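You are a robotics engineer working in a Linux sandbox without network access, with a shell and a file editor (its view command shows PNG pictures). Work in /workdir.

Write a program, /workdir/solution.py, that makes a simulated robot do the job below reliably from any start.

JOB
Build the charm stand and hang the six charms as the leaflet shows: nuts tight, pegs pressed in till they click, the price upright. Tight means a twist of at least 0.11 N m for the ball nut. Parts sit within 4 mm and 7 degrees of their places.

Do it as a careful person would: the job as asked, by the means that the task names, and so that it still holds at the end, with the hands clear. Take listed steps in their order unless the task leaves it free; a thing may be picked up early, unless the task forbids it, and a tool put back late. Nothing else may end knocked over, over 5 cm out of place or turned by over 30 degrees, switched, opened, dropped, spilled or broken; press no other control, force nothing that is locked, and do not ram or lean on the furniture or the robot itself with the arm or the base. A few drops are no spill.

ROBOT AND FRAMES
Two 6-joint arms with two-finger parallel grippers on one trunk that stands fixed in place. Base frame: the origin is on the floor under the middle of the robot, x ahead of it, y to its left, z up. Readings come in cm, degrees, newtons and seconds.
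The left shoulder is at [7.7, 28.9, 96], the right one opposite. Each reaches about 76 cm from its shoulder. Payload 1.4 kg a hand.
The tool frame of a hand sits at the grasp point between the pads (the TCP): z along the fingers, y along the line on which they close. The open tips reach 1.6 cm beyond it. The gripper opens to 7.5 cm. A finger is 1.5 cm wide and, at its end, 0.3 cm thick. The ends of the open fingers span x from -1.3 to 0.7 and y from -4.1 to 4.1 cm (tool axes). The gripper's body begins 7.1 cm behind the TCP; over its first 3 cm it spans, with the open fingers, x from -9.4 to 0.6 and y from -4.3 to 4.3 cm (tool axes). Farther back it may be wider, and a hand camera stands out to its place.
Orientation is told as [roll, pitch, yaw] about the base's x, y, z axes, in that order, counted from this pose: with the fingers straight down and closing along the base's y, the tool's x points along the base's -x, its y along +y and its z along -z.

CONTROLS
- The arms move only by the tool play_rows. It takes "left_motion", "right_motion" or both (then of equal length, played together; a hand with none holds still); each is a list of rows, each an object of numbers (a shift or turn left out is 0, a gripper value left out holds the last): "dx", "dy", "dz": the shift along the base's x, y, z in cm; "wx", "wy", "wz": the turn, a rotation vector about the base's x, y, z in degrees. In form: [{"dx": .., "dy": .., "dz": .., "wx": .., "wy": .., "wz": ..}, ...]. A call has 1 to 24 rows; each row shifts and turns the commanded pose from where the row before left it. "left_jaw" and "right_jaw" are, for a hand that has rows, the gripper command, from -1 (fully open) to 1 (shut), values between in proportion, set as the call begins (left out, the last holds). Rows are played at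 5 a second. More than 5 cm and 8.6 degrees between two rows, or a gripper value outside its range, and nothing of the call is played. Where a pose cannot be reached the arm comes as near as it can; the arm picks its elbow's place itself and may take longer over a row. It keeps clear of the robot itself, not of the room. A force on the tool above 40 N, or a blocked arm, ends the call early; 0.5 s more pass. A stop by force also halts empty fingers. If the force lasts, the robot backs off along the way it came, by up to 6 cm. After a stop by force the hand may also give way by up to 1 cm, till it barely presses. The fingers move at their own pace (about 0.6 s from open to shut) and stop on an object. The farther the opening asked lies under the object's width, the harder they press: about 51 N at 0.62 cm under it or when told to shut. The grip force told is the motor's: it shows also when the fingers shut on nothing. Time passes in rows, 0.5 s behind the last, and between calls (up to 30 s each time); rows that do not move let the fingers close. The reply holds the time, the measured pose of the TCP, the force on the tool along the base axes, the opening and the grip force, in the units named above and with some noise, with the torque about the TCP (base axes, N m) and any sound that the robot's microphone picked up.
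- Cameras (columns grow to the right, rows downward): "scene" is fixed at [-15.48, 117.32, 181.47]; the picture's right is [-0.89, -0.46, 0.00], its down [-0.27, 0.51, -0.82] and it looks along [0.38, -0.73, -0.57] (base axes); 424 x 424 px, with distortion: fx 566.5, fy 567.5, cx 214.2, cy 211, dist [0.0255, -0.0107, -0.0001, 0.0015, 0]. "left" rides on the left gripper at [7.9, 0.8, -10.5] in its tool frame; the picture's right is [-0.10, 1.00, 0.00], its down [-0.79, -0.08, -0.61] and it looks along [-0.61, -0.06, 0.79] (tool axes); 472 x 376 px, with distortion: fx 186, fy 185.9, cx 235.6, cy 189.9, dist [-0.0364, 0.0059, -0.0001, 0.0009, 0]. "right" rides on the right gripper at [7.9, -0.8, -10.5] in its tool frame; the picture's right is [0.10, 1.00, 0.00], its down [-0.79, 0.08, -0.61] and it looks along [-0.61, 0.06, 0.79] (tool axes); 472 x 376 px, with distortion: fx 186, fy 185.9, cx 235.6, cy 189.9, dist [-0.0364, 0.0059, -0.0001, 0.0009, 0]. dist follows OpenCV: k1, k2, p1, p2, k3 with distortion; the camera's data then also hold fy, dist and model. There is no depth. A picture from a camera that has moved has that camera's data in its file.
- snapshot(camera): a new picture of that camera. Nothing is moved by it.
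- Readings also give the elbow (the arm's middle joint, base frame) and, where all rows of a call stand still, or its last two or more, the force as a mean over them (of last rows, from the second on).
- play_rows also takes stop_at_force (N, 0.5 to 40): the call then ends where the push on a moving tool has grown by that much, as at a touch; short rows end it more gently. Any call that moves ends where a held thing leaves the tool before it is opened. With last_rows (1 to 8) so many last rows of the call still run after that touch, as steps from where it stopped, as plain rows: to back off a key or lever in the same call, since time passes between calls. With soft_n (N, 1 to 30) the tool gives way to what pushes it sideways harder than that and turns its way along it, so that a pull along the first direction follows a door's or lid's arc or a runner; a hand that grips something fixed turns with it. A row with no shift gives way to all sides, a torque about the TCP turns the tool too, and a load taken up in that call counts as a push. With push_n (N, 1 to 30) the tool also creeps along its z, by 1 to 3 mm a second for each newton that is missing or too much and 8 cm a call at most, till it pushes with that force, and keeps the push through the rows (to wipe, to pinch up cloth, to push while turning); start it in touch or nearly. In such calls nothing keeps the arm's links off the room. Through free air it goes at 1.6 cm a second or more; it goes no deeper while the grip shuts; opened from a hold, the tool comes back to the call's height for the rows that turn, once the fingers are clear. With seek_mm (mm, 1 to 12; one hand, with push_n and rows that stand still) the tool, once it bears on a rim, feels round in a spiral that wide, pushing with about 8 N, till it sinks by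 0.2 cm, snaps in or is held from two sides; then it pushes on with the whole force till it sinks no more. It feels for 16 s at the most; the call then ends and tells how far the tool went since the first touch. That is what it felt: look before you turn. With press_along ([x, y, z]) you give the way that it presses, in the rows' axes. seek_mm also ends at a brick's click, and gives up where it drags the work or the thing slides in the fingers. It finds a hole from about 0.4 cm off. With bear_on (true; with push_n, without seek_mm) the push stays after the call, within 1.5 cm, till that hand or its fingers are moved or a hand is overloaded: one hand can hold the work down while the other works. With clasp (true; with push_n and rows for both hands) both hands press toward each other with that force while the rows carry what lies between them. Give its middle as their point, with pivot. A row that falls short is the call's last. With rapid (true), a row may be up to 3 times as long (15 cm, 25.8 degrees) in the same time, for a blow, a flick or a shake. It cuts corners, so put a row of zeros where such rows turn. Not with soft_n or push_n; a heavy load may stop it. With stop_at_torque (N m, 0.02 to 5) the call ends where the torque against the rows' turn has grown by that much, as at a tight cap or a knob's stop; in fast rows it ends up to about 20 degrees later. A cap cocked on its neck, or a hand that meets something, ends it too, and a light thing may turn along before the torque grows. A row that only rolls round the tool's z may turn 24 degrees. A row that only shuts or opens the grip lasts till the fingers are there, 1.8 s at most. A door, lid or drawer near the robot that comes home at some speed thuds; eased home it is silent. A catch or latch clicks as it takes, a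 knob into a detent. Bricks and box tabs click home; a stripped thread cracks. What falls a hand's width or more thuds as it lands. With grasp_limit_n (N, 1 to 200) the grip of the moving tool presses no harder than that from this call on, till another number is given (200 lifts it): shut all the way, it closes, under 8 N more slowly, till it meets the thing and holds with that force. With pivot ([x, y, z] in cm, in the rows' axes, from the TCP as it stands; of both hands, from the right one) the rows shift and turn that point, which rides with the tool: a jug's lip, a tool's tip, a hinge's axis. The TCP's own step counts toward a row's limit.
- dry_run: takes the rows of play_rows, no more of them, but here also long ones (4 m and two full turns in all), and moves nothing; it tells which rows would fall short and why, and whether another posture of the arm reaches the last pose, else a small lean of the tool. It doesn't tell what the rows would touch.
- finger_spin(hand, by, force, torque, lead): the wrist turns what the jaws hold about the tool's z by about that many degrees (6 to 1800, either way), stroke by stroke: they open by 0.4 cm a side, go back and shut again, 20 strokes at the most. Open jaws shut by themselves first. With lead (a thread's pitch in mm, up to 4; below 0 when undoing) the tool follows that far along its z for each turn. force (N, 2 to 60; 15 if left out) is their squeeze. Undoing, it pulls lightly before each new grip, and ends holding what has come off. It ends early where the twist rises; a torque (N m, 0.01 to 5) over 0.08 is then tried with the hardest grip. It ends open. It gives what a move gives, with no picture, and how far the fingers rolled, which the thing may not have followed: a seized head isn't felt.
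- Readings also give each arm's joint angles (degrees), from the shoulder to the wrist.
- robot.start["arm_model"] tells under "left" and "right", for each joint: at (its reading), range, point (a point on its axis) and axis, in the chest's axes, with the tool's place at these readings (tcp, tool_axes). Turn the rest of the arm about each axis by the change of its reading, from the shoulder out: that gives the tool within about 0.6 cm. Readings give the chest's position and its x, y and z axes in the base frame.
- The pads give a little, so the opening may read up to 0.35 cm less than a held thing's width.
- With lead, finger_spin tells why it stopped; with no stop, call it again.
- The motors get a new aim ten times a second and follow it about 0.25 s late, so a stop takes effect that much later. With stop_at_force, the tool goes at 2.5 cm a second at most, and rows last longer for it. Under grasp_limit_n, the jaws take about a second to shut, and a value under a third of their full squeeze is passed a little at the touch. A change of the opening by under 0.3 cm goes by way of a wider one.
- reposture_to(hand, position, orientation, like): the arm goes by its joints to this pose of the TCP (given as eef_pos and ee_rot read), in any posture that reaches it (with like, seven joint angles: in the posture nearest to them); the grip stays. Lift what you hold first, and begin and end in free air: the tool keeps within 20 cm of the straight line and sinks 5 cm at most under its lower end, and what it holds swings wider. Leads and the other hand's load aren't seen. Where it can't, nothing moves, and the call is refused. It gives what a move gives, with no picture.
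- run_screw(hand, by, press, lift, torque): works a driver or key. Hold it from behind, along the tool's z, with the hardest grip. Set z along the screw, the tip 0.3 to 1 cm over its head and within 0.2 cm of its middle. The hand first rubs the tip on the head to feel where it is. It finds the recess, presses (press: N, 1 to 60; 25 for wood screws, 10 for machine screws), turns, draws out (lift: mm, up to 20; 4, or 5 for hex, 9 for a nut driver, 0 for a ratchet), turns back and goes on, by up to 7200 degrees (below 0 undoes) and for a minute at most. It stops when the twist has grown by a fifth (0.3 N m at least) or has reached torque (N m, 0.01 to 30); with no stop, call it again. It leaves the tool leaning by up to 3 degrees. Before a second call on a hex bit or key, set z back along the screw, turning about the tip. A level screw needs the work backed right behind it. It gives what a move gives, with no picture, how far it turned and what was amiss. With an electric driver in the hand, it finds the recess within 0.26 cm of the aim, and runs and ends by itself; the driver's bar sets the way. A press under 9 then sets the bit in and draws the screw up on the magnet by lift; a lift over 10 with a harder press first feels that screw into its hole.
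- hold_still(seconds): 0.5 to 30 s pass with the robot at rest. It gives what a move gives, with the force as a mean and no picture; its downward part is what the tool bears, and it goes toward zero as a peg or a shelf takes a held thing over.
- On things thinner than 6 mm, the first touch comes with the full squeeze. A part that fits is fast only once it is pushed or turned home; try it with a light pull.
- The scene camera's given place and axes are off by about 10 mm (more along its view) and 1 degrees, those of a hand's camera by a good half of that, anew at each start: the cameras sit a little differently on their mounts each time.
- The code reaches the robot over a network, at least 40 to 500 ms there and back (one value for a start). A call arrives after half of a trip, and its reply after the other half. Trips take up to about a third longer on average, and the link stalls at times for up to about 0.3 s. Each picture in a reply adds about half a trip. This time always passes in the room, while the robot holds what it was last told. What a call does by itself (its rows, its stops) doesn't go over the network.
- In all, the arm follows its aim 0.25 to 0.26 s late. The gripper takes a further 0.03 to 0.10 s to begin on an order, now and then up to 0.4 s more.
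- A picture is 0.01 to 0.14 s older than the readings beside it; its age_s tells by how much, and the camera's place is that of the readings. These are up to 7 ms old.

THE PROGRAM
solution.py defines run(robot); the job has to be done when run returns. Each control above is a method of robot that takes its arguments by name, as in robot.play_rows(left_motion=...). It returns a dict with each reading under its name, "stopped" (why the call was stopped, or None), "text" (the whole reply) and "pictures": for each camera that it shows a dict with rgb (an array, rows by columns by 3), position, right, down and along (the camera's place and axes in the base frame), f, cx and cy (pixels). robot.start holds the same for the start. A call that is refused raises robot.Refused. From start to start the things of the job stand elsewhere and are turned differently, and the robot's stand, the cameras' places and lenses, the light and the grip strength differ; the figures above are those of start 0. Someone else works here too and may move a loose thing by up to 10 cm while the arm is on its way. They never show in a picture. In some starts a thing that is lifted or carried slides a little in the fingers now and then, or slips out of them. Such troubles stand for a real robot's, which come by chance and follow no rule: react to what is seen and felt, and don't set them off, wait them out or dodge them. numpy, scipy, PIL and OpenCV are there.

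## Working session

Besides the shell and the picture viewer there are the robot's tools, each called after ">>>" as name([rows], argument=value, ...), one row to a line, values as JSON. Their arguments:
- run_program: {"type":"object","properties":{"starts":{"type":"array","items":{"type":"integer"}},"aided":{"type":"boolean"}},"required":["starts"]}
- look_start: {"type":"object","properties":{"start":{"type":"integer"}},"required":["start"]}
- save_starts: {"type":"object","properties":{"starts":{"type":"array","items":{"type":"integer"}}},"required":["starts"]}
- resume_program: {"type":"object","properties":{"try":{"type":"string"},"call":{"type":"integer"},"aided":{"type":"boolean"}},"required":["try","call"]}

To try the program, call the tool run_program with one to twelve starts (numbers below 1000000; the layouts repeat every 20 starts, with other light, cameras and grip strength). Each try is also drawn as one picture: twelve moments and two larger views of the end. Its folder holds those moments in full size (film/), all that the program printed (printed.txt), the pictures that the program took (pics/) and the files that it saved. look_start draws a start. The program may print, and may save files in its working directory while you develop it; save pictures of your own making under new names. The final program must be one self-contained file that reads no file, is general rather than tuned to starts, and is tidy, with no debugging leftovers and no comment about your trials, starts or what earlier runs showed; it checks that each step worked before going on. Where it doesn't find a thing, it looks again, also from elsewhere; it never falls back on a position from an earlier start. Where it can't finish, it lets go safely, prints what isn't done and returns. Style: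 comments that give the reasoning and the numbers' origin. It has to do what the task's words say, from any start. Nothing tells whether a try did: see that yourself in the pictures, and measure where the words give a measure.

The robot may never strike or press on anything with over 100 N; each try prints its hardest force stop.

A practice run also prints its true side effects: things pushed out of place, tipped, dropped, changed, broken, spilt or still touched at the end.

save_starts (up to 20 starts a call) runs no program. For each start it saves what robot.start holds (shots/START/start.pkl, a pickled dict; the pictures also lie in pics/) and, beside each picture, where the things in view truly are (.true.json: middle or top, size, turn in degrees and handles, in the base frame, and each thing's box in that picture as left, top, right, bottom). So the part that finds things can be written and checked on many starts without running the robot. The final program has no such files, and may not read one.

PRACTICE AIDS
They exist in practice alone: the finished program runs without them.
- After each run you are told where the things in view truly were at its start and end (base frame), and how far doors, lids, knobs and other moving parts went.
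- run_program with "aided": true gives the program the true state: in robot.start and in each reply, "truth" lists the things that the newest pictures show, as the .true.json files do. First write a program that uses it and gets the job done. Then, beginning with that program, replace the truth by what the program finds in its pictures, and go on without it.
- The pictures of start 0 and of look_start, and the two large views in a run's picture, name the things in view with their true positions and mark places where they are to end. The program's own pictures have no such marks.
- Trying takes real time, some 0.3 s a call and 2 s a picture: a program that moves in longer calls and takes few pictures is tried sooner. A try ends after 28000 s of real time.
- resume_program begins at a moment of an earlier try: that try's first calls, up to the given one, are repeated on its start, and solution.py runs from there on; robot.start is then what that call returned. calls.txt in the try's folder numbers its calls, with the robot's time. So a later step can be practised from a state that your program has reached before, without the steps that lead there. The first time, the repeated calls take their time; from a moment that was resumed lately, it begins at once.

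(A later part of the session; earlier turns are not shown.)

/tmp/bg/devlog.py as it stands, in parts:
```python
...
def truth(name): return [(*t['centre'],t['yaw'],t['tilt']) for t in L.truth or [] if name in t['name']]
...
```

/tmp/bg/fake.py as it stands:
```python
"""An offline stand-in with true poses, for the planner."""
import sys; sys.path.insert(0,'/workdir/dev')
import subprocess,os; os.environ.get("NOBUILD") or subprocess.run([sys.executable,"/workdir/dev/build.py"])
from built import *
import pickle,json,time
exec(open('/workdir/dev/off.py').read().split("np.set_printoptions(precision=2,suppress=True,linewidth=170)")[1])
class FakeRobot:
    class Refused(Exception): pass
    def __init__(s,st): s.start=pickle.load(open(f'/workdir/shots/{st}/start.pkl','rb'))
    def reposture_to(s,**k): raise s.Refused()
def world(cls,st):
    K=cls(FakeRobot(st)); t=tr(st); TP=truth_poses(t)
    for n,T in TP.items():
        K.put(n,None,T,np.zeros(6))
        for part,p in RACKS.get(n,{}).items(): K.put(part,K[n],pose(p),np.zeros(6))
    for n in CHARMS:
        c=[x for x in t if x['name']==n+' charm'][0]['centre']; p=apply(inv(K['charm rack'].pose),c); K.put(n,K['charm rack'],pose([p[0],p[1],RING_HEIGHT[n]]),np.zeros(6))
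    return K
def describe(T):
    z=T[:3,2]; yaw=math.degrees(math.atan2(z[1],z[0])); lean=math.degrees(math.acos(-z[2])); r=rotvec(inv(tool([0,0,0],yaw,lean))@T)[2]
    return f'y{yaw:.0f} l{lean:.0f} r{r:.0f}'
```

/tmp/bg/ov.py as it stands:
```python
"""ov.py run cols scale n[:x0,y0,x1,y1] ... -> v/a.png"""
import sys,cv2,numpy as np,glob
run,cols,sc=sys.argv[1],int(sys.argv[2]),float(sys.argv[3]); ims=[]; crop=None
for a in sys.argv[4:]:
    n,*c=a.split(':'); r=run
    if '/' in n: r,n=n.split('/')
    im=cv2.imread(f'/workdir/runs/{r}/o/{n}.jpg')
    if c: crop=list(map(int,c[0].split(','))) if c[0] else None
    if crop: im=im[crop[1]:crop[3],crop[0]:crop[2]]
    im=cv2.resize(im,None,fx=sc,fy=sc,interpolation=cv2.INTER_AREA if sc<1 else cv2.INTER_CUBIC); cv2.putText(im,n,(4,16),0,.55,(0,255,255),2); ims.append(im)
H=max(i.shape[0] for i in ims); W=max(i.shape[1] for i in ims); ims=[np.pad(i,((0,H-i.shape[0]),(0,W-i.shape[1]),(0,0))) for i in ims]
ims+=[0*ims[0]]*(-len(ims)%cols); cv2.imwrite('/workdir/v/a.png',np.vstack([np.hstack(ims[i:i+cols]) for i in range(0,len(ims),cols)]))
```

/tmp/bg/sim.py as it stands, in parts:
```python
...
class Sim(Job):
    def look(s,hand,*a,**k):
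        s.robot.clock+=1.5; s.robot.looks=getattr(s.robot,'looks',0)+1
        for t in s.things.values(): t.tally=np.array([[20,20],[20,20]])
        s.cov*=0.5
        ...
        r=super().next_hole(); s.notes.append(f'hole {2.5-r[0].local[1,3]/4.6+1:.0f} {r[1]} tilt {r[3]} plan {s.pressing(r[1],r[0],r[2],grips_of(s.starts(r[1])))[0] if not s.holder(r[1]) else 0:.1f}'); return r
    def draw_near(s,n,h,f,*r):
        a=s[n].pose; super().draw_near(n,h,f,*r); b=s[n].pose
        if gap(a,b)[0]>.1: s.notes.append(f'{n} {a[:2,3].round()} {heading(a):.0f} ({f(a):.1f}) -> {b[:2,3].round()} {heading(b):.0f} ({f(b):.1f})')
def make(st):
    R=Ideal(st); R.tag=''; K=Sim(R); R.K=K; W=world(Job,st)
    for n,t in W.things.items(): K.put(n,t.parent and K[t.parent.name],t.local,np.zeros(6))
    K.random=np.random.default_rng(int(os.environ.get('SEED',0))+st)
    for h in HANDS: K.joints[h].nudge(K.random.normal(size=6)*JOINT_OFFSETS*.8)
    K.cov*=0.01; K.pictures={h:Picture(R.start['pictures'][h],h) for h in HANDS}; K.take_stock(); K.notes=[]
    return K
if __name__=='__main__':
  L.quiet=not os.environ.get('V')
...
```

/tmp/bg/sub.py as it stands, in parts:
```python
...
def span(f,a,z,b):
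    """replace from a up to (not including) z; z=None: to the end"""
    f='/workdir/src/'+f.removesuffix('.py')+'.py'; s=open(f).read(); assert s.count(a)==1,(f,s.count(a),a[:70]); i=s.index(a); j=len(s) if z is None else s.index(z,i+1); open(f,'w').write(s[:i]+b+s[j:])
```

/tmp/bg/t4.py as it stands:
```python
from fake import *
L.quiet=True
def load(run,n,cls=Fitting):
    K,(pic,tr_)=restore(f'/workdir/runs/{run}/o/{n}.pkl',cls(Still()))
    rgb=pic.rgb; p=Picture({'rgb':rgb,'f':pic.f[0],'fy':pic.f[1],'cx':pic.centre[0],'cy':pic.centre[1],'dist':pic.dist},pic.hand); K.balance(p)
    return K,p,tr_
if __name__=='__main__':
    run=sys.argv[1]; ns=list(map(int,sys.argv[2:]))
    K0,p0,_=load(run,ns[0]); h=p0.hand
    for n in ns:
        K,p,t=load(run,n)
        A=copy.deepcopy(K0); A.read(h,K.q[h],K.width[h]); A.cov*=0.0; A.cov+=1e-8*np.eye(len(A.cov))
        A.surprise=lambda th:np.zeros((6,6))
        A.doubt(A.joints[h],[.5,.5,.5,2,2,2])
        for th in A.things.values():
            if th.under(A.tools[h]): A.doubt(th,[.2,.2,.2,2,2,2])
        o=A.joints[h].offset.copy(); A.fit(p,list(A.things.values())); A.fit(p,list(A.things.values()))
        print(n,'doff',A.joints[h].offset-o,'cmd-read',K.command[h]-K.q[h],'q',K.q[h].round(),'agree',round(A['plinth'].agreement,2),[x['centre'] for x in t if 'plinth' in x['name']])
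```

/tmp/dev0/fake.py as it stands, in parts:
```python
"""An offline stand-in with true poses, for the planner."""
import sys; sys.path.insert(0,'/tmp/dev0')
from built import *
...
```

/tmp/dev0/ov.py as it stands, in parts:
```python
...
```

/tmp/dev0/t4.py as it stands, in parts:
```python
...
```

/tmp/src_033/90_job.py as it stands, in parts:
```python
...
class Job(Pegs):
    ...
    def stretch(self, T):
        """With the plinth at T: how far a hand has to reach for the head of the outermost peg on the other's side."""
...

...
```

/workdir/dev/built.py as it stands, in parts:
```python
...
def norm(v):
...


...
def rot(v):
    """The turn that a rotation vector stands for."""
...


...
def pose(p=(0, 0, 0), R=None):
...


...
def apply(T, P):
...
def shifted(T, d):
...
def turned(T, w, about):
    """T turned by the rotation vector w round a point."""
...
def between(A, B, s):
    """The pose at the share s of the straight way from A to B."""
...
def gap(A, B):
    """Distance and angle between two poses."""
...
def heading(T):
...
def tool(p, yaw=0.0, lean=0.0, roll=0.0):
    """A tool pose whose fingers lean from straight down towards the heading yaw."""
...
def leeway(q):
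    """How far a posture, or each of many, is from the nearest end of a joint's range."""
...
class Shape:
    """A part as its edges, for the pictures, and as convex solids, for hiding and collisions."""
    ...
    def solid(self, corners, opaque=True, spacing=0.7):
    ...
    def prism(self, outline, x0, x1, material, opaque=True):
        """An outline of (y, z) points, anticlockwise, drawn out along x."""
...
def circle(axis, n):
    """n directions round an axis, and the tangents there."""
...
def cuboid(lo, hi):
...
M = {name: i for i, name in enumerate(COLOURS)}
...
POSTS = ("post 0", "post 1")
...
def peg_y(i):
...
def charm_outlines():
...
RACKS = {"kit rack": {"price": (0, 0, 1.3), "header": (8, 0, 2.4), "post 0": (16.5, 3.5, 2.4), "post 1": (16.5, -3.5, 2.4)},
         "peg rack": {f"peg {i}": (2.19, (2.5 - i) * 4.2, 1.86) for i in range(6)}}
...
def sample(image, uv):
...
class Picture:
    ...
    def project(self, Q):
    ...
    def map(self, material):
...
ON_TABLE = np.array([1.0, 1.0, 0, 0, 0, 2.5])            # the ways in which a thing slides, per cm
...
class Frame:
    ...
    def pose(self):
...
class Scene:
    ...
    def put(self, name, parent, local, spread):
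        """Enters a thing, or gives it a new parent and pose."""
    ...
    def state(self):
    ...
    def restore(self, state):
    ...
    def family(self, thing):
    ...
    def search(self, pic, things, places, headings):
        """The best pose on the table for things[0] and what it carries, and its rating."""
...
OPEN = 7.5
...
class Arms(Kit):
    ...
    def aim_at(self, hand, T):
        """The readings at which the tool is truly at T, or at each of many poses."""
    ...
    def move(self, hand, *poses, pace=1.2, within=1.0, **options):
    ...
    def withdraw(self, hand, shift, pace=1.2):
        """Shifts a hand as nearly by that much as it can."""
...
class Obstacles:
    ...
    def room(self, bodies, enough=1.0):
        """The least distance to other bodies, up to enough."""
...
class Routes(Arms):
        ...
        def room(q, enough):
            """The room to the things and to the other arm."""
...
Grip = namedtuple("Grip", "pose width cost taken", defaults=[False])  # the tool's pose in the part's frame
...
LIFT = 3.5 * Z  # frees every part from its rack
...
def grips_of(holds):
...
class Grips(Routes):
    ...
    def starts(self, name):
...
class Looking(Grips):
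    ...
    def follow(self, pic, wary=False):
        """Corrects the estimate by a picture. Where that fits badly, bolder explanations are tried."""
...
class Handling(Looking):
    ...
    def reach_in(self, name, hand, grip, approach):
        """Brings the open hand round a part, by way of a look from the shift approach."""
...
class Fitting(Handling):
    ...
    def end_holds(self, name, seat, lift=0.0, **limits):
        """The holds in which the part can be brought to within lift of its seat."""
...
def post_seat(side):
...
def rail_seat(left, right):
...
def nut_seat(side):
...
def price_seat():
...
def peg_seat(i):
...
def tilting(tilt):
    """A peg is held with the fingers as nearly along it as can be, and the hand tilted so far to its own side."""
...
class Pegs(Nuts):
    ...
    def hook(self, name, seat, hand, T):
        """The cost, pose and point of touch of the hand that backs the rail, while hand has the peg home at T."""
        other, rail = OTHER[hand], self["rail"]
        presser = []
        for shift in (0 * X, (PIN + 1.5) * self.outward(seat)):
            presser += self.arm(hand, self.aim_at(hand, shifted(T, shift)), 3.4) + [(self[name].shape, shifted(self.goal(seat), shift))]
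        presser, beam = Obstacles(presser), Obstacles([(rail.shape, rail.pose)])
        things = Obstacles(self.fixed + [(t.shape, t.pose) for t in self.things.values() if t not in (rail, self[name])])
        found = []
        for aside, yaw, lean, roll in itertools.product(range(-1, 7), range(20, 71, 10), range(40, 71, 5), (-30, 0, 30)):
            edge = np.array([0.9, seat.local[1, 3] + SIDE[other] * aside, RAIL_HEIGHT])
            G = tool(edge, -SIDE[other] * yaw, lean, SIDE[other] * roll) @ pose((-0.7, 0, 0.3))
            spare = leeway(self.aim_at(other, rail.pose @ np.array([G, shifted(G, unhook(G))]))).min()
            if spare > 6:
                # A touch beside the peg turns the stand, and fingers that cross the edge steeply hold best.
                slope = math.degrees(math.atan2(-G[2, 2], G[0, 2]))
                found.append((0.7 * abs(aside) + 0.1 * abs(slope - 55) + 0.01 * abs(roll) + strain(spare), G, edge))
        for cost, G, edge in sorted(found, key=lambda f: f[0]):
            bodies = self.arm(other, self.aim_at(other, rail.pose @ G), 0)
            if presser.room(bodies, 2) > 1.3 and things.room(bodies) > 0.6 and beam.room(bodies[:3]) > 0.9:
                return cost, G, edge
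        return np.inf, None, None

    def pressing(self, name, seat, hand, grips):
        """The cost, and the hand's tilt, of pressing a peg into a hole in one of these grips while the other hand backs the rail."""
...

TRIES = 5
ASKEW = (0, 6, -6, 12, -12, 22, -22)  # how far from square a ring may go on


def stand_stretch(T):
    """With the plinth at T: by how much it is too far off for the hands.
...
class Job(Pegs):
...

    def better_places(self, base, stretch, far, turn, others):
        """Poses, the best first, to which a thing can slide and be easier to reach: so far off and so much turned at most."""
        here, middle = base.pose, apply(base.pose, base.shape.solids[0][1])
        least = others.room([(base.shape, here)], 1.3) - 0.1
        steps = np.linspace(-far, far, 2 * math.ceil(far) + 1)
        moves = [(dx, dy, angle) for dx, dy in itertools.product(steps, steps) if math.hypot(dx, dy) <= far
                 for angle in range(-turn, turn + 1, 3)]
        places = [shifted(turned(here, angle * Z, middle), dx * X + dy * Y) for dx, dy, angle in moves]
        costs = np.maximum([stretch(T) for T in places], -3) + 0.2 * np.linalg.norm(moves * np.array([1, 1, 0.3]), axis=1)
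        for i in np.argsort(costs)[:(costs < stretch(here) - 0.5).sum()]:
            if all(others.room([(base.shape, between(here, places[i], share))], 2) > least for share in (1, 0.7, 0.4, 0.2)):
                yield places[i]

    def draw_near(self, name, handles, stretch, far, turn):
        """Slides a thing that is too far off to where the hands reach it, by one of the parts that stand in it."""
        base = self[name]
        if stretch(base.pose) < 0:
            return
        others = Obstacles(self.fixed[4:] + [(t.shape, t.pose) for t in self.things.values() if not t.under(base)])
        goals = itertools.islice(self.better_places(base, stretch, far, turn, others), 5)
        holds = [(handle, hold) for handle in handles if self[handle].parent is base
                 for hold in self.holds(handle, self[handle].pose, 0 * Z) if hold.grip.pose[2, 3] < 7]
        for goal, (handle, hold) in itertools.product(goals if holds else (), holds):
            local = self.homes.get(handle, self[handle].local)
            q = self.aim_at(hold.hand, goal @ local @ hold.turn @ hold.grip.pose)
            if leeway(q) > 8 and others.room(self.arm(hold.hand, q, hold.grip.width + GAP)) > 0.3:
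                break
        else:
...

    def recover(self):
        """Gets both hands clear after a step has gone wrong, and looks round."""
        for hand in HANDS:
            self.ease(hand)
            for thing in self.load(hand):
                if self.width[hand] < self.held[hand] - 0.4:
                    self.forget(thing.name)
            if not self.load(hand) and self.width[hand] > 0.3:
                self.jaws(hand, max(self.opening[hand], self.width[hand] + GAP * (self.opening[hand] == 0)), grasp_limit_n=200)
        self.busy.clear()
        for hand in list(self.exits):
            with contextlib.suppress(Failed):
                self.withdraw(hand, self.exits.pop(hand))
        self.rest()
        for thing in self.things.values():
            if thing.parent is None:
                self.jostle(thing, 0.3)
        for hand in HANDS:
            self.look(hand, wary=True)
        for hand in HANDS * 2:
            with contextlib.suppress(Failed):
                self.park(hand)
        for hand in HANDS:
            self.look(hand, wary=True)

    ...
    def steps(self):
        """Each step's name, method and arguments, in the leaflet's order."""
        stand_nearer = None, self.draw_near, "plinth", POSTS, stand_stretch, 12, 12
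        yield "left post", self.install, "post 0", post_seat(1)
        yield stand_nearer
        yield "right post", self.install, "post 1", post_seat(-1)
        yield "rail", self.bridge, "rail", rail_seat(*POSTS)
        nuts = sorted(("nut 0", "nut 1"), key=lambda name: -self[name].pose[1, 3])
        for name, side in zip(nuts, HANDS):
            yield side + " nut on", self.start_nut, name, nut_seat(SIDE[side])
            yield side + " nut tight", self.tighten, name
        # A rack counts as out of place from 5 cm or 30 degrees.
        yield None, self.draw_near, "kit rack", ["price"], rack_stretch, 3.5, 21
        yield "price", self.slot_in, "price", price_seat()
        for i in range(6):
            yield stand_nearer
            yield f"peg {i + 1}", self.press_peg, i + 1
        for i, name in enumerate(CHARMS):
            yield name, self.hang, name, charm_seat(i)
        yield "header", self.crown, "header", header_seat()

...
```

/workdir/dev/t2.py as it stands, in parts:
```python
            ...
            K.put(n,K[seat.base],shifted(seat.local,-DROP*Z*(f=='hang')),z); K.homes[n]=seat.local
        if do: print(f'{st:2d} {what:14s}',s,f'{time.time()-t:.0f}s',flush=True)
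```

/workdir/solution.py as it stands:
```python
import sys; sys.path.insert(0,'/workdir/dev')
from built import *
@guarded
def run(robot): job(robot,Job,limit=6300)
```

```bash
cd /workdir; for r in 030_start2 033_start23 038_start73; do echo == $r; grep -h -B4 "!!.*left the tool" runs/$r/log.txt | cut -c1-150 | head -16; done; grep -E "PICKED" runs/03[7-9]*/log.txt runs/043*/log.txt | awk '$NF<2.9' | cut -c6-90; sed -n 857,860p runs/043_start109/calls.txt | cut -c1-200; grep -E "^\[(858|859|856|857)\|" runs/043_start109/trace.txt | cut -c1-200
```

```text
== 030_start2
[1137|1677]    surprise plinth 13.76 18.39 8.01
[1137|1677]    surprise kit rack 6.75 11.48 4.27
[1137|1677]    strayed? peg rack 0.02 0.13 (5.199657320143689, 4.940782976178938)
[1137|1677] LOOK 240 right pegrack:0.00/42 peg0:0.16/25 peg1:0.05/21 peg5:0.05/19 nut1:0.17/18
[1138|1682]   !! play_rows stopped in row 19 (right hand): the held thing left the tool; the commanded pose is now the measured one
== 033_start23
[616|844]    strayed? plinth 0.33 0.17 (13.446423272695112, 19.410665610302352)
[616|844] LOOK 207 right plinth:0.00/15 post1:0.51/37 rail:0.00/12 star:0.81/67 cloud:0.27/11
[616|844]   PICKED star 67 0.81
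[616|844] PLAN star right [0.35 0.04 0.28] [ 0.96  0.01 -0.27] [ 35.01 -10.56 103.32]
[617|849]   !! play_rows heard: thud | stopped in row 21 (right hand): the held thing left the tool; the commanded pose is now the measured one
--
[957|1404] DONE house 90 s cpu 172
[957|1404] CHECKPOINT house call 957
[957|1404] STEP header
[957|1404] PLAN header left [ 0.   -4.73  3.72] [-0.    0.64 -0.77] [50.25 -5.25 84.36]
[959|1418]   !! play_rows stopped in row 24 (left hand): the held thing left the tool; the commanded pose is now the measured one
== 038_start73
[16|26]   at grip [0.01 0.07 0.05] [-0.07  0.   -0.04]
[17|28]   clasp post 0 left 1.71 of 1.8
[19|30] LOOK 7 left post0:0.98/105
[19|30]   PICKED post 0 105 0.98 3.2
[20|34]   !! play_rows stopped in row 12 (left hand): the held thing left the tool; the commanded pose is now the measured one
038_start76/log.txt:[614|1308]   PICKED peg 5 10 0.3 2.37
039_start87/log.txt:[19|33]   PICKED post 0 98 0.88 1.68
043_start109/log.txt:[75|144]   PICKED post 1 115 0.97 2.75
857 1563.7 s play_rows
858 1563.9 s snapshot
859 1567.6 s play_rows
860 1568.5 s reposture_to
[857|1564] right 4 aim [ 61.45 -30.06  81.49] miss [ 0.38 -0.05  0.09] dq [ 0.02  0.46 -0.84  0.01  0.21  0.06] q [-1. 43. 94. -6. 88.  6.] w 2.7
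```

```bash
cd /workdir/dev; python3 ov.py 043_start109 3 0.5 274 275 277 280 281 282; grep -E "LOOK (27[4-9]|28[0-3]) |SHOWS" ../runs/043_start109/log.txt | cut -c1-150 | head -14; ls ../runs/043_start109/film
```

```text
[854|1558] LOOK 274 right plinth:0.53/36 house:0.31/26 nut1:0.00/13
[858|1564] LOOK 275 right cloud:0.93/41 nut1:0.00/13
[865|1572] LOOK 276 left peg1:0.48/29 peg2:0.46/13 peg3:0.50/6 peg5:0.43/7
[866|1572] LOOK 277 right peg0:0.55/20 peg3:0.54/26 peg5:0.52/27 rail:0.47/108 house:0.33/21 nut1:0.27/11
[869|1582] LOOK 278 left peg1:0.56/9 peg2:0.43/7
[870|1582] LOOK 279 right peg1:0.50/8 peg2:0.56/9 peg3:0.57/7 nut0:0.38/8 star:0.38/13 house:0.57/7 nut1:0.00/6
[873|1590] LOOK 280 left kitrack:0.00/10 peg1:0.54/28 rail:0.52/88 star:0.55/58 cloud:0.00/49
[873|1590]   SHOWS cloud rail 49 0.0
[875|1595] LOOK 281 right butterfly:0.40/20 cloud:0.00/12
[875|1595]   SHOWS cloud charm rack 12 0.0
[877|1599] LOOK 282 left peg1:0.30/10 peg2:0.56/25 peg3:0.48/25 peg4:0.50/20 star:0.58/36 cloud:0.00/8
[877|1599]   SHOWS cloud charm rack 8 0.0
[882|1604] LOOK 283 left peg1:0.30/10 peg3:0.54/24 peg4:0.45/20 star:0.50/38
[890|1624]   SHOWS cloud rail 39 0.0
00_0s.png
01_53s.png
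02_92s.png
03_187s.png
04_294s.png
05_407s.png
06_635s.png
07_832s.png
08_1026s.png
09_1264s.png
10_1479s.png
11_1716s.png
```

View /workdir/v/a.png

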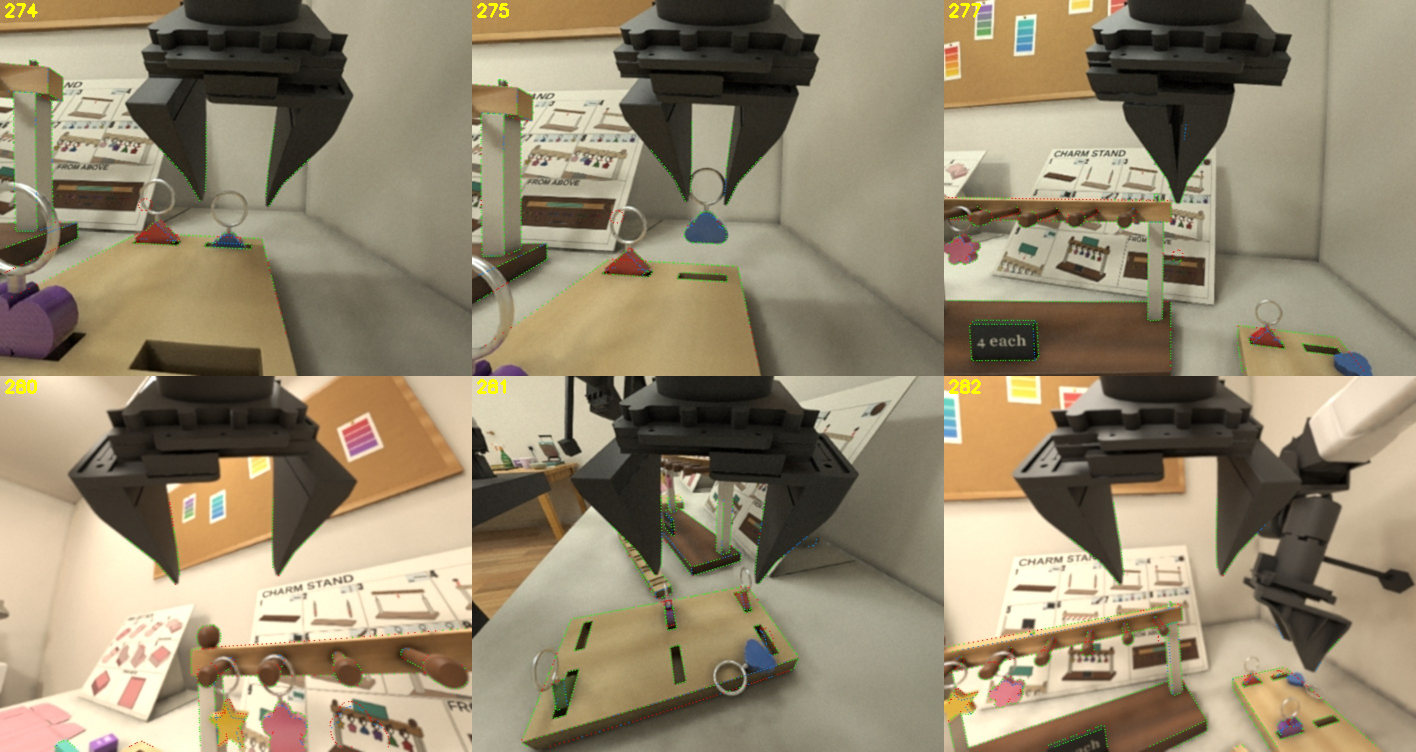

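```bash
cd /workdir; cat dev/sub.py; sed -n 195,290p src/40_vision.py; cat dev/build.py
```

```text
def sub(f,a,b):
    f='/workdir/src/'+f.removesuffix('.py')+'.py'; s=open(f).read(); assert s.count(a)==1,(f,s.count(a),a[:70]); open(f,'w').write(s.replace(a,b))
def span(f,a,z,b):
    """replace from a up to (not including) z; z=None: to the end"""
    f='/workdir/src/'+f.removesuffix('.py')+'.py'; s=open(f).read(); assert s.count(a)==1,(f,s.count(a),a[:70]); i=s.index(a); j=len(s) if z is None else s.index(z,i+1); open(f,'w').write(s[:i]+b+s[j:])
        """Like chain, but where the arm truly is at the readings q."""
        T, points, axes = chain(self.hand, self.angles(q))
        F = self.parent.local @ pose(-arm_base(self.hand))
        return F @ T, apply(F, points), axes @ F[:3, :3].T

    def readings(self, T):
        q = posture(self.hand, pose(arm_base(self.hand)) @ inv(self.parent.local) @ T)
        return q - sag(q) - self.offset

    def read(self, q):
        self.q = q
        self.local = shifted(chain(self.hand, self.angles(q))[0], -arm_base(self.hand))

    def response(self, n):
        J = carry(inv(self.local)) @ self.parent.response(n)
        J[:, self.rows] = np.kron(np.eye(2), self.local[:3, :3].T) @ jacobian(self.hand, self.angles(self.q))
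        return J

    def nudge(self, d):
        self.offset = self.offset + d
        self.read(self.q)


class Scene:
    """All that is known about where things are."""

    def __init__(self, mounts):
        self.shapes = kit_shapes()
        self.frames, self.things, self.lost = [], {}, {}
        self.cov = np.zeros((0, 0))
        self.white = {}
        self.random = np.random.default_rng(0)
        self.joints, self.tools, self.eyes, self.fingers = {}, {}, {}, {}
        palm = palm_shape()
        for hand in HANDS:
            foot = self.track(Frame(hand + " foot", None, None, pose(arm_base(hand)) @ twist(FOOT)), FOOT_SPREAD)
            self.joints[hand] = self.track(Joints(hand, foot), JOINT_OFFSETS)
            # The foot's x makes up for the offsets in a middle pose, so that only the tool's direction is far off there.
            A = np.eye(len(self.cov))
            A[foot.rows.start, self.joints[hand].rows] = -jacobian(hand, posture(hand, tool((30, 20 * SIDE[hand], 95))))[0]
            self.cov = A @ self.cov @ A.T
            self.tools[hand] = self.track(Frame(hand, palm, self.joints[hand]), SLACK)
            self.eyes[hand] = self.track(Frame(hand + " camera", None, self.tools[hand], mounts[hand]),
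                                         [0.5, 0.5, 0.8, 0.6, 0.6, 0.6])
            self.fingers[hand] = [Frame(hand + " finger", finger_shape(s), self.tools[hand]) for s in (1, -1)]

    def __getitem__(self, name):
        return self.things[name]

    def track(self, frame, spread):
        frame.rows = slice(len(self.cov), len(self.cov) + 6)
        self.cov = np.pad(self.cov, (0, 6))
        self.frames.append(frame)
        self.doubt(frame, spread)
        return frame

    def doubt(self, frame, spread):
        self.cov[frame.rows, frame.rows] += np.diag(np.square(spread))

    def put(self, name, parent, local, spread):
        """Enters a thing, or gives it a new parent and pose."""
        if name not in self.things:
            shape = self.shapes.get(name) or self.shapes[kind_of(name)]
            self.things[name] = self.lost.pop(name, None) or self.track(Frame(name, shape), np.zeros(6))
        thing = self.things[name]
        thing.parent, thing.local = parent, local.copy()
        self.cov[thing.rows] = self.cov[:, thing.rows] = 0
        self.doubt(thing, spread)
        return thing

    def forget(self, name):
        for thing in self.family(self[name]):
            self.lost[thing.name] = self.things.pop(thing.name)

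    def state(self):
        return self.cov.copy(), [dict(vars(frame)) for frame in self.frames]

    def restore(self, state):
        self.cov = state[0].copy()
        for frame, fields in zip(self.frames, state[1]):
            vars(frame).update(fields)

    def fade(self, frame, home, keep):
        """Keeps only that share of how a frame differs from its home pose."""
        frame.local = between(home, frame.local, keep)
        self.cov[frame.rows] *= keep
        self.cov[:, frame.rows] *= keep

    def read(self, hand, q, width):
        """Takes new readings. The unexplained part of the error fades as the arm moves on."""
        joints, tool_frame = self.joints[hand], self.tools[hand]
        moved = norm(q - joints.q)
        keep = math.exp(-moved / 60 - 0.05 * min(moved, 1))
        joints.read(q)
        self.fade(tool_frame, np.eye(4), keep)
        self.doubt(tool_frame, SLACK * math.sqrt(1 - keep ** 2))
import glob,sys,re
src='\n\n'.join(open(f).read().strip('\n')+'\n' for f in sorted(glob.glob('/workdir/src/*.py')))
open('/workdir/dev/built.py','w').write('from devlog import *\n'+src)
if 'final' in sys.argv:
    open('/workdir/solution.py','w').write(''.join(l for l in src.splitlines(True) if not l.rstrip().endswith('#D')))
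```

```bash
cd /workdir; cat > /tmp/e1.py <<'E'
import sys; sys.path.insert(0,'/workdir/dev'); from sub import *
sub('85_pegs','''itertools.product(range(-1, 7), range(20, 71, 10), range(40, 71, 5), (-30, 0, 30))''','''itertools.product(range(-2, 4), range(0, 71, 10), range(40, 81, 5), (-30, 0, 30))''')
sub('85_pegs','''                # A touch beside the peg turns the stand, and fingers that cross the edge steeply hold best.
''','''                # A touch beside the peg turns the stand, from 4 cm on for good. Fingers that cross the edge steeply hold best.
''')
span('90_job','    def better_places','    def draw_near','''    def better_places(self, base, stretch, far, turn):
        """Poses, the best first, to which a thing can slide and be easier to reach: so far off and so much turned at most."""
        here, middle = base.pose, apply(base.pose, base.shape.solids[0][1])
        groups = [[(part.shape, part.pose) for part in self.family(thing)] for thing in self.things.values()
                  if thing.parent is None and thing is not base]
        # It keeps 1.2 cm from each other thing, or what less there is already.
        others = [(other, other.room([(base.shape, here)], 1.3) - 0.1) for other in map(Obstacles, groups + [self.fixed[4:]])]
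        steps = np.linspace(-far, far, 2 * math.ceil(far) + 1)
        moves = [(dx, dy, angle) for dx, dy in itertools.product(steps, steps) if math.hypot(dx, dy) <= far
                 for angle in range(-turn, turn + 1, 3)]
        places = [shifted(turned(here, angle * Z, middle), dx * X + dy * Y) for dx, dy, angle in moves]
        costs = np.maximum([stretch(T) for T in places], -3) + 0.2 * np.linalg.norm(moves * np.array([1, 1, 0.3]), axis=1)
        for i in np.argsort(costs)[:(costs < stretch(here) - 0.5).sum()]:
            way = (between(here, places[i], share) for share in (1, 0.7, 0.4, 0.2))
            if all(other.room([(base.shape, T)], 2) > least for T in way for other, least in others):
                yield places[i]

''')
sub('90_job','self.better_places(base, stretch, far, turn, others), 5)','self.better_places(base, stretch, far, turn), 5)')
sub('90_job','''    def recover(self):''','''    def rake(self, name):
        """Draws the peg rack back with the open fingers, which fit between the pegs, if it keeps the stand too far off."""
        rack, plinth = self[name], self["plinth"]
        goal = self.origins.setdefault(name, (None, rack.pose))[1] @ pose(-MAY_SHIFT * X)
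        if stand_stretch(plinth.pose) < 0 or gap(rack.pose, goal)[0] < 1.5:
            return
        # The fingers' straight edges come down 0.6 cm behind the rack's upper edge, with their tips 0.3 cm over the table.
        ways = [(hand, lean, tool((1.83 + 1.05 * math.tan(math.radians(lean)), 0, 0.3), 0, lean) @ pose((-0.7, 0, -1.7)))
                for hand in HANDS for lean in range(0, 36, 5)]
        hand, _, G = max(ways, key=lambda way: leeway(self.aim_at(way[0], np.array([rack.pose, goal]) @ way[2])).min() - 0.3 * way[1])
        self.reach_in(name, hand, Grip(G, OPEN, 0), LIFT)
        self.move(hand, goal @ pose(-0.6 * X) @ G, pace=0.5, free=False)
        self.put(name, None, goal, 0.4 * ON_TABLE)
        self.withdraw(hand, self.exits.pop(hand) + goal[:3, 0])
        self.look(hand)
        log("RAKED", goal[:2, 3], rack.pose[:2, 3], truth("peg"), truth("rack"))  #D

    def recover(self):''')
sub('90_job','''TRIES = 5
''','''TRIES = 5
MAY_SHIFT = 4.1  # a rack counts as out of place from 5 cm or 30 degrees
''')
sub('90_job','''        # A rack counts as out of place from 5 cm or 30 degrees.
        yield None, self.draw_near, "kit rack", ["price"], rack_stretch, 3.5, 21
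''','''        yield None, self.draw_near, "kit rack", ["price"], rack_stretch, 3.5, 21
        yield stand_nearer
        yield None, self.rake, "peg rack"
        yield stand_nearer
''')
E
python3 /tmp/e1.py; cat > dev/t24.py <<'E'
"""planning only: where the stand ends and what the presses cost"""
from sim import *
L.quiet=True
def draw(K):
    P=K['plinth']
    if stand_stretch(P.pose)<0: return
    g=next(K.better_places(P,stand_stretch,12,12),None)
    if g is not None: P.local=g
def built_stand(st,rake):
    K=make(st); P=K['plinth']
    if st==5: P.local=P.local@pose(R=rot([0,0,180]))
    out=[f'{stand_stretch(P.pose):.1f}']
    def fit(n,s): K.put(n,K[s.base],s.local,np.zeros(6)); K.homes[n]=s.local
    fit('post 0',post_seat(1)); draw(K); out.append(f'{stand_stretch(P.pose):.1f}'); fit('post 1',post_seat(-1)); fit('rail',rail_seat(*POSTS)); fit('nut 0',nut_seat(1)); fit('nut 1',nut_seat(-1))
    draw(K); out.append(f'{stand_stretch(P.pose):.1f}')
    if rake and stand_stretch(P.pose)>0: K['peg rack'].local=K['peg rack'].local@pose(-4.1*X); draw(K); out.append(f'R {stand_stretch(P.pose):.1f}')
    fit('price',price_seat()); out.append(f'{P.pose[:2,3].round()} {heading(P.pose):.0f}')
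    return K,out
if __name__=='__main__':
  for st in map(int,sys.argv[2:]):
    K,out=built_stand(st,int(sys.argv[1])); t=time.time()
    if not os.environ.get('FAST'):
      picks=[K.starts(n) for n in RACKS['peg rack']]; grips=grips_of(sum(picks,[]))
      out.append('picks '+' '.join(''.join(sorted({h.hand[0] for h in p})) or '-' for p in picks))
      for hand in HANDS:
        row=[]
        for i in range(6):
            s=peg_seat(i); c,tilt=K.pressing('peg 0',s,hand,grips)
            if c>90: row.append('--'); continue
            e=K.end_holds('peg 0',s,hands=[hand],grips=grips,dislike=tilting(tilt))[0]; T=K.goal(s)@e.turn@e.grip.pose; _,G,edge=K.hook('peg 0',s,hand,T)
            row.append(f'{c:.0f}a{abs(edge[1]-peg_y(i)):.0f}s{math.degrees(math.atan2(-G[2,2],G[0,2])):.0f}e{K.aim_at(hand,T)[2]:.0f}')
        out.append(hand[0]+': '+' '.join(row))
    print(st,*out,f'{time.time()-t:.0f}s',flush=True)
E
cd dev; python3 build.py; export NOBUILD=1; time (FAST=1 python3 t24.py 1 0 1 2 3 4 5 6 7 8 9 > /tmp/a1 & FAST=1 python3 t24.py 1 10 11 12 13 14 15 16 17 18 19 > /tmp/a2; wait); cat /tmp/a1 /tmp/a2
```

```text
0 2.3 -3.4 -3.4 [59. -6.] -2 0s
1 -5.9 -5.9 -5.9 [55. -4.] 0 0s
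2 -3.3 -3.3 -3.3 [59. -5.] 0 0s
3 1.3 -3.2 -3.2 [60.  0.] 15 0s
4 6.7 0.6 0.6 R -2.5 [ 40. -34.] -67 0s
5 0.8 -3.0 -3.0 [55. -9.] 2 0s
6 -4.7 -4.7 -4.7 [56. -6.] 2 0s
7 0.7 -3.2 -3.2 [57. -4.] -3 0s
8 1.0 -2.8 -2.8 [55. -2.] -5 0s
9 3.9 -3.7 -3.7 [59. -2.] 8 0s
10 3.7 0.4 0.4 R -2.1 [ 56. -15.] -21 0s
11 -0.7 -0.7 -0.7 [63. -4.] 5 0s
12 2.6 -2.0 -2.0 [60. -2.] 3 0s
13 -3.0 -3.0 -3.0 [ 56. -10.] -6 0s
14 -6.0 -6.0 -6.0 [56. -5.] 1 0s
15 9.4 6.2 6.2 R 2.4 [ 61. -14.] -11 0s
16 -0.2 -0.2 -0.2 [59. -0.] 0 0s
17 -2.6 -2.6 -2.6 [54. -9.] 9 0s
18 5.0 0.3 0.3 R -2.7 [60. -4.] 3 0s
19 3.0 -3.2 -3.2 [58. -1.] 7 0s
real	0m9.931s
user	0m14.128s
sys	0m0.442s
```

```bash
cd /workdir/dev; export NOBUILD=1; time (python3 t24.py 1 11 12 16 15 0 > /tmp/a1 & python3 t24.py 1 18 10 17 3 4 > /tmp/a2; wait); cat /tmp/a1 /tmp/a2
```

```text
11 -0.7 -0.7 -0.7 [63. -4.] 5 picks l lr lr lr lr lr l: 5a3s37e111 4a2s37e106 4a2s48e100 4a2s48e92 4a2s48e81 -- r: 5a2s49e92 3a1s54e95 4a2s47e99 5a3s43e101 6a1s23e102 7a2s15e102 17s
12 2.6 -2.0 -2.0 [60. -2.] 3 picks lr lr lr lr lr lr l: 5a2s37e118 4a2s47e114 3a2s48e108 2a1s54e101 2a1s54e93 4a2s57e87 r: 3a2s57e99 2a1s54e102 3a1s54e107 4a2s47e111 5a2s37e113 6a3s36e113 14s
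16 -0.2 -0.2 -0.2 [59. -0.] 0 picks lr lr lr lr lr lr l: 5a3s43e118 4a2s47e116 3a1s54e112 2a1s54e106 2a1s54e99 3a2s57e95 r: 3a2s57e98 2a1s54e102 2a1s54e108 3a1s54e114 4a2s47e117 5a3s43e120 18s
15 9.4 6.2 6.2 R 2.4 [ 61. -14.] -11 picks lr lr lr r r r l: 4a2s53e83 3a2s53e79 3a2s57e72 3a1s54e72 3a1s54e62 4a1s62e56 r: -- 5a2s36e113 6a1s23e118 7a2s15e122 9a3s11e125 -- 15s
0 2.3 -3.4 -3.4 [59. -6.] -2 picks lr lr lr lr lr lr l: 4a2s47e114 2a1s54e110 2a1s54e105 2a1s54e98 2a1s54e90 4a2s68e80 r: 4a2s59e106 2a1s54e109 4a2s47e115 4a3s49e119 5a3s43e121 6a1s23e123 15s
18 5.0 0.3 0.3 R -2.7 [60. -4.] 3 picks lr lr lr lr r r l: 5a2s37e117 4a2s47e112 3a1s54e106 2a1s54e99 2a1s54e90 3a2s53e84 r: 4a2s59e99 2a1s54e102 3a1s54e107 4a3s49e110 5a3s43e112 6a1s23e112 12s
10 3.7 0.4 0.4 R -2.1 [ 56. -15.] -21 picks lr lr lr lr - - l: 4a2s57e85 4a2s57e84 4a2s57e81 4a2s57e77 4a1s64e70 4a1s67e70 r: -- 5a2s36e124 5a1s23e132 5a1s23e138 7a2s23e137 8a3s15e142 13s
17 -2.6 -2.6 -2.6 [54. -9.] 9 picks lr lr lr lr lr l l: 3a2s54e133 2a1s54e125 2a1s54e116 2a1s54e105 2a1s54e93 3a1s67e78 r: 4a1s67e122 2a1s54e125 2a1s54e127 3a1s54e126 4a3s54e124 5a3s43e121 13s
3 1.3 -3.2 -3.2 [60.  0.] 15 picks lr lr lr lr lr lr l: 5a2s37e129 4a2s37e122 4a2s48e114 4a2s48e105 4a2s48e94 -- r: 3a1s62e95 3a1s64e91 4a2s57e94 4a2s53e95 5a3s49e94 6a3s43e92 20s
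4 6.7 0.6 0.6 R -2.5 [ 40. -34.] -67 picks lr r r r - - l: 3a1s50e57 3a1s57e58 3a1s57e58 9a2s50e37 11a1s54e48 9a1s62e37 r: -- -- -- -- -- -- 15s
real	1m22.887s
user	2m24.285s
sys	0m0.288s
```

```bash
cd /workdir/dev; export NOBUILD=1; cat > t25.py <<'E'
"""true offsets of held charms against the estimate, in rail axes"""
from t4 import *
import glob,re
for d in sorted(glob.glob('/workdir/runs/043_start*')):
    n=0; out=[]
    for l in open(d+'/log.txt'):
        m=re.search(r'LOOK (\d+)',l)
        if m: n=int(m[1])
        m=re.search(r'PICKED (star|flower|cloud|butterfly|tree|house)',l)
        if m:
            K,p,t=load(d[14:],n,Job); a=K[m[1]].local.copy(); K.follow(p); b=K[m[1]].local
            out.append(f'{m[1][:4]}#{n} {(b-a)[:3,3].round(1)}')
    print(d[-3:],' '.join(out))
E
timeout 200 python3 t25.py; cat ov.py | head -20
```

```text
100 star#289 [ 0.3 -0.  -1. ] flow#310 [-0. -0. -0.] clou#323 [-0.1 -0.   0.3] butt#336 [-0.1  0.   0.1] tree#349 [-0.1  0.   0.2] hous#362 [-0.2  0.1  0. ]
101 star#285 [ 0.1  0.  -0.5] flow#298 [-0.  0.  0.] clou#311 [-0.1 -0.   0.2] butt#324 [-0.  -0.   0.1] tree#337 [-0.1  0.   0.2] hous#350 [-0.1  0.1  0.3]
103 star#306 [ 0.1 -0.  -0.4] flow#319 [ 0.  -0.  -0.1] clou#332 [-0.1  0.   0.1] butt#345 [0.  0.  0.1] tree#358 [-0.1  0.   0.1] hous#371 [-0.   0.   0.1]
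107 star#243 [ 0.1 -0.  -0.4] flow#256 [ 0.  -0.  -0.1] clou#269 [-0.   0.   0.2] butt#282 [-0.1 -0.   0.1] tree#295 [-0.  -0.   0.1] hous#308 [-0.   0.1  0. ]
109 star#249 [ 0.1 -0.  -0.5] flow#262 [-0. -0.  0.] clou#275 [-0.2 -0.1  0.3]
111 
112 
113 star#250 [ 0.1  0.  -0.1] flow#263 [-0.  0.  0.] clou#276 [-0.1 -0.   0.2] butt#289 [-0.1  0.   0.1] tree#302 [-0.  0. -0.] hous#315 [-0.4  0.1  0.6]
114 star#309 [ 0.2 -0.  -0.6] flow#330 [-0.1 -0.   0.1] clou#355 [-0.1  0.   0.2] butt#368 [-0.   0.   0.1] tree#381 [-0.1  0.   0.1] hous#394 [-0.5  0.2  0.7]
115 
116 star#285 [ 0.1  0.  -0.4] flow#298 [-0.  0.  0.] clou#311 [-0.1 -0.   0.2] butt#324 [-0.1  0.   0. ] tree#337 [-0.  -0.   0.2] hous#350 [-0.  0.  0.]
118 star#299 [ 0.1 -0.  -0.3] flow#312 [-0.   0.   0.1] clou#325 [-0.1  0.   0.2] butt#338 [-0.1  0.   0.1]
"""ov.py run cols scale n[:x0,y0,x1,y1] ... -> v/a.png"""
import sys,cv2,numpy as np,glob
run,cols,sc=sys.argv[1],int(sys.argv[2]),float(sys.argv[3]); ims=[]; crop=None
for a in sys.argv[4:]:
    n,*c=a.split(':'); r=run
    if '/' in n: r,n=n.split('/')
    im=cv2.imread(f'/workdir/runs/{r}/o/{n}.jpg')
    if c: crop=list(map(int,c[0].split(','))) if c[0] else None
    if crop: im=im[crop[1]:crop[3],crop[0]:crop[2]]
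    im=cv2.resize(im,None,fx=sc,fy=sc,interpolation=cv2.INTER_AREA if sc<1 else cv2.INTER_CUBIC); cv2.putText(im,n,(4,16),0,.55,(0,255,255),2); ims.append(im)
H=max(i.shape[0] for i in ims); W=max(i.shape[1] for i in ims); ims=[np.pad(i,((0,H-i.shape[0]),(0,W-i.shape[1]),(0,0))) for i in ims]
ims+=[0*ims[0]]*(-len(ims)%cols); cv2.imwrite('/workdir/v/a.png',np.vstack([np.hstack(ims[i:i+cols]) for i in range(0,len(ims),cols)]))
```

```bash
cd /workdir/dev; export NOBUILD=1; cat > t26.py <<'E'
"""held charm rectified in its own plane, with the model outline"""
from t4 import *
cases=[('101',285,'star'),('107',243,'star'),('100',289,'star'),('116',285,'star'),('101',311,'cloud'),('107',269,'cloud'),('101',337,'tree'),('114',394,'house'),('107',308,'house'),('101',298,'flower'),('101',324,'butterfly'),('113',315,'house')]
ims=[]; S=55
for r,n,name in cases:
    K,p,t=load('043_start'+r,n,Job); T=inv(K.eyes[p.hand].pose)@K[name].pose; s=np.sign(apply(inv(T),np.zeros(3))[0])
    ys,zs=np.meshgrid(np.arange(2.6,-2.6,-1/S),np.arange(1.8,-6,-1/S)); P=np.stack([0*ys+.4*s,ys,zs],-1)
    im=(sample(p.rgb,p.project(apply(T,P)))[...,::-1]*255).astype(np.uint8).copy()
    o=np.array(charm_outlines()[name]); px=lambda o:np.int32(np.c_[(2.6-o[:,0])*S,(1.8-o[:,1])*S])
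    cv2.polylines(im,[px(o)],True,(0,0,0),1); cv2.circle(im,(int(2.6*S),int(1.8*S)),int(1.4*S),(0,0,255),1); cv2.putText(im,f'{r} {apply(inv(T),np.zeros(3)).round(0)}',(2,14),0,.45,(0,0,255)); ims.append(im)
cv2.imwrite('/workdir/v/a.png',np.vstack([np.hstack(ims[:6]),np.hstack(ims[6:])]))
E
python3 t26.py
```

```text
(no output)
```

View /workdir/v/a.png

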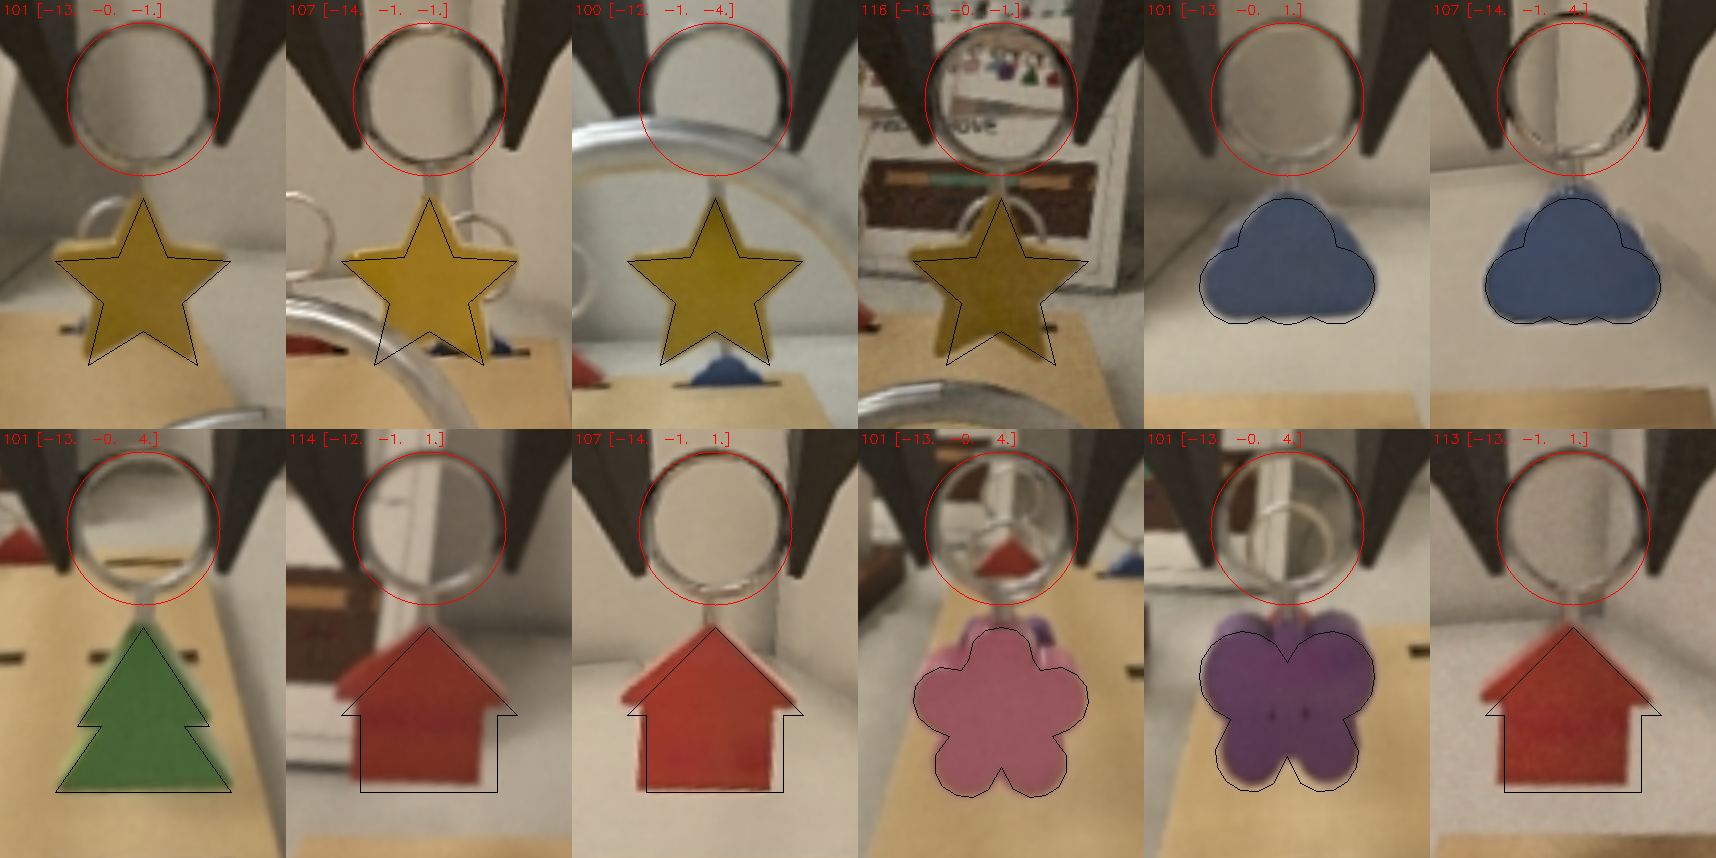

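```bash
cd /workdir/dev; export NOBUILD=1; cat > t27.py <<'E'
from t4 import *
import built
def star(outer,inner,blunt,c=-3.48):
    return [(r*math.cos(math.radians(t+d)),c+r*math.sin(math.radians(t+d))) for t in range(90,450,72) for d,r in ((-blunt,outer),(blunt,outer),(36,inner))]
cases=[('100',289),('101',285),('103',306),('107',243),('109',249),('114',309),('116',285),('118',299)]
D=[load('043_start'+r,n,Job) for r,n in cases]
for par in [(1.68,.92,4.5),(1.68,.88,3.5),(1.65,.9,4),(1.7,.95,5)]:
    sh=Shape().prism(star(*par),-.4,.4,M['star'],opaque=False); sh.solid(cuboid((-0.4,-0.6,-4.0),(0.4,0.6,-2.9))); out=[]; ag=[]
    for K,p,t in D:
        s=K.state(); K['star'].shape=sh; a=K['star'].local.copy(); K.fit(p,list(K.things.values())); out.append((K['star'].local-a)[:3,3]); ag.append(K['star'].agreement); K.restore(s)
    print(par,np.array(out)[:,2].round(2),np.mean(out,0),np.mean(ag).round(2))
E
python3 t27.py
```

```text
(1.68, 0.92, 4.5) [0.26 0.54 0.36 0.34 0.51 1.17 1.14 0.44] [-0.26  0.03  0.59] 0.93
(1.68, 0.88, 3.5) [0.12 0.39 0.35 0.17 0.33 0.81 0.78 0.24] [-0.18  0.03  0.4 ] 0.93
(1.65, 0.9, 4) [0.13 0.39 0.35 0.21 0.35 0.86 0.81 0.3 ] [-0.2   0.02  0.43] 0.96
(1.7, 0.95, 5) [0.66 1.46 0.38 0.47 0.59 1.48 1.38 0.42] [-0.36  0.05  0.86] 0.91
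```

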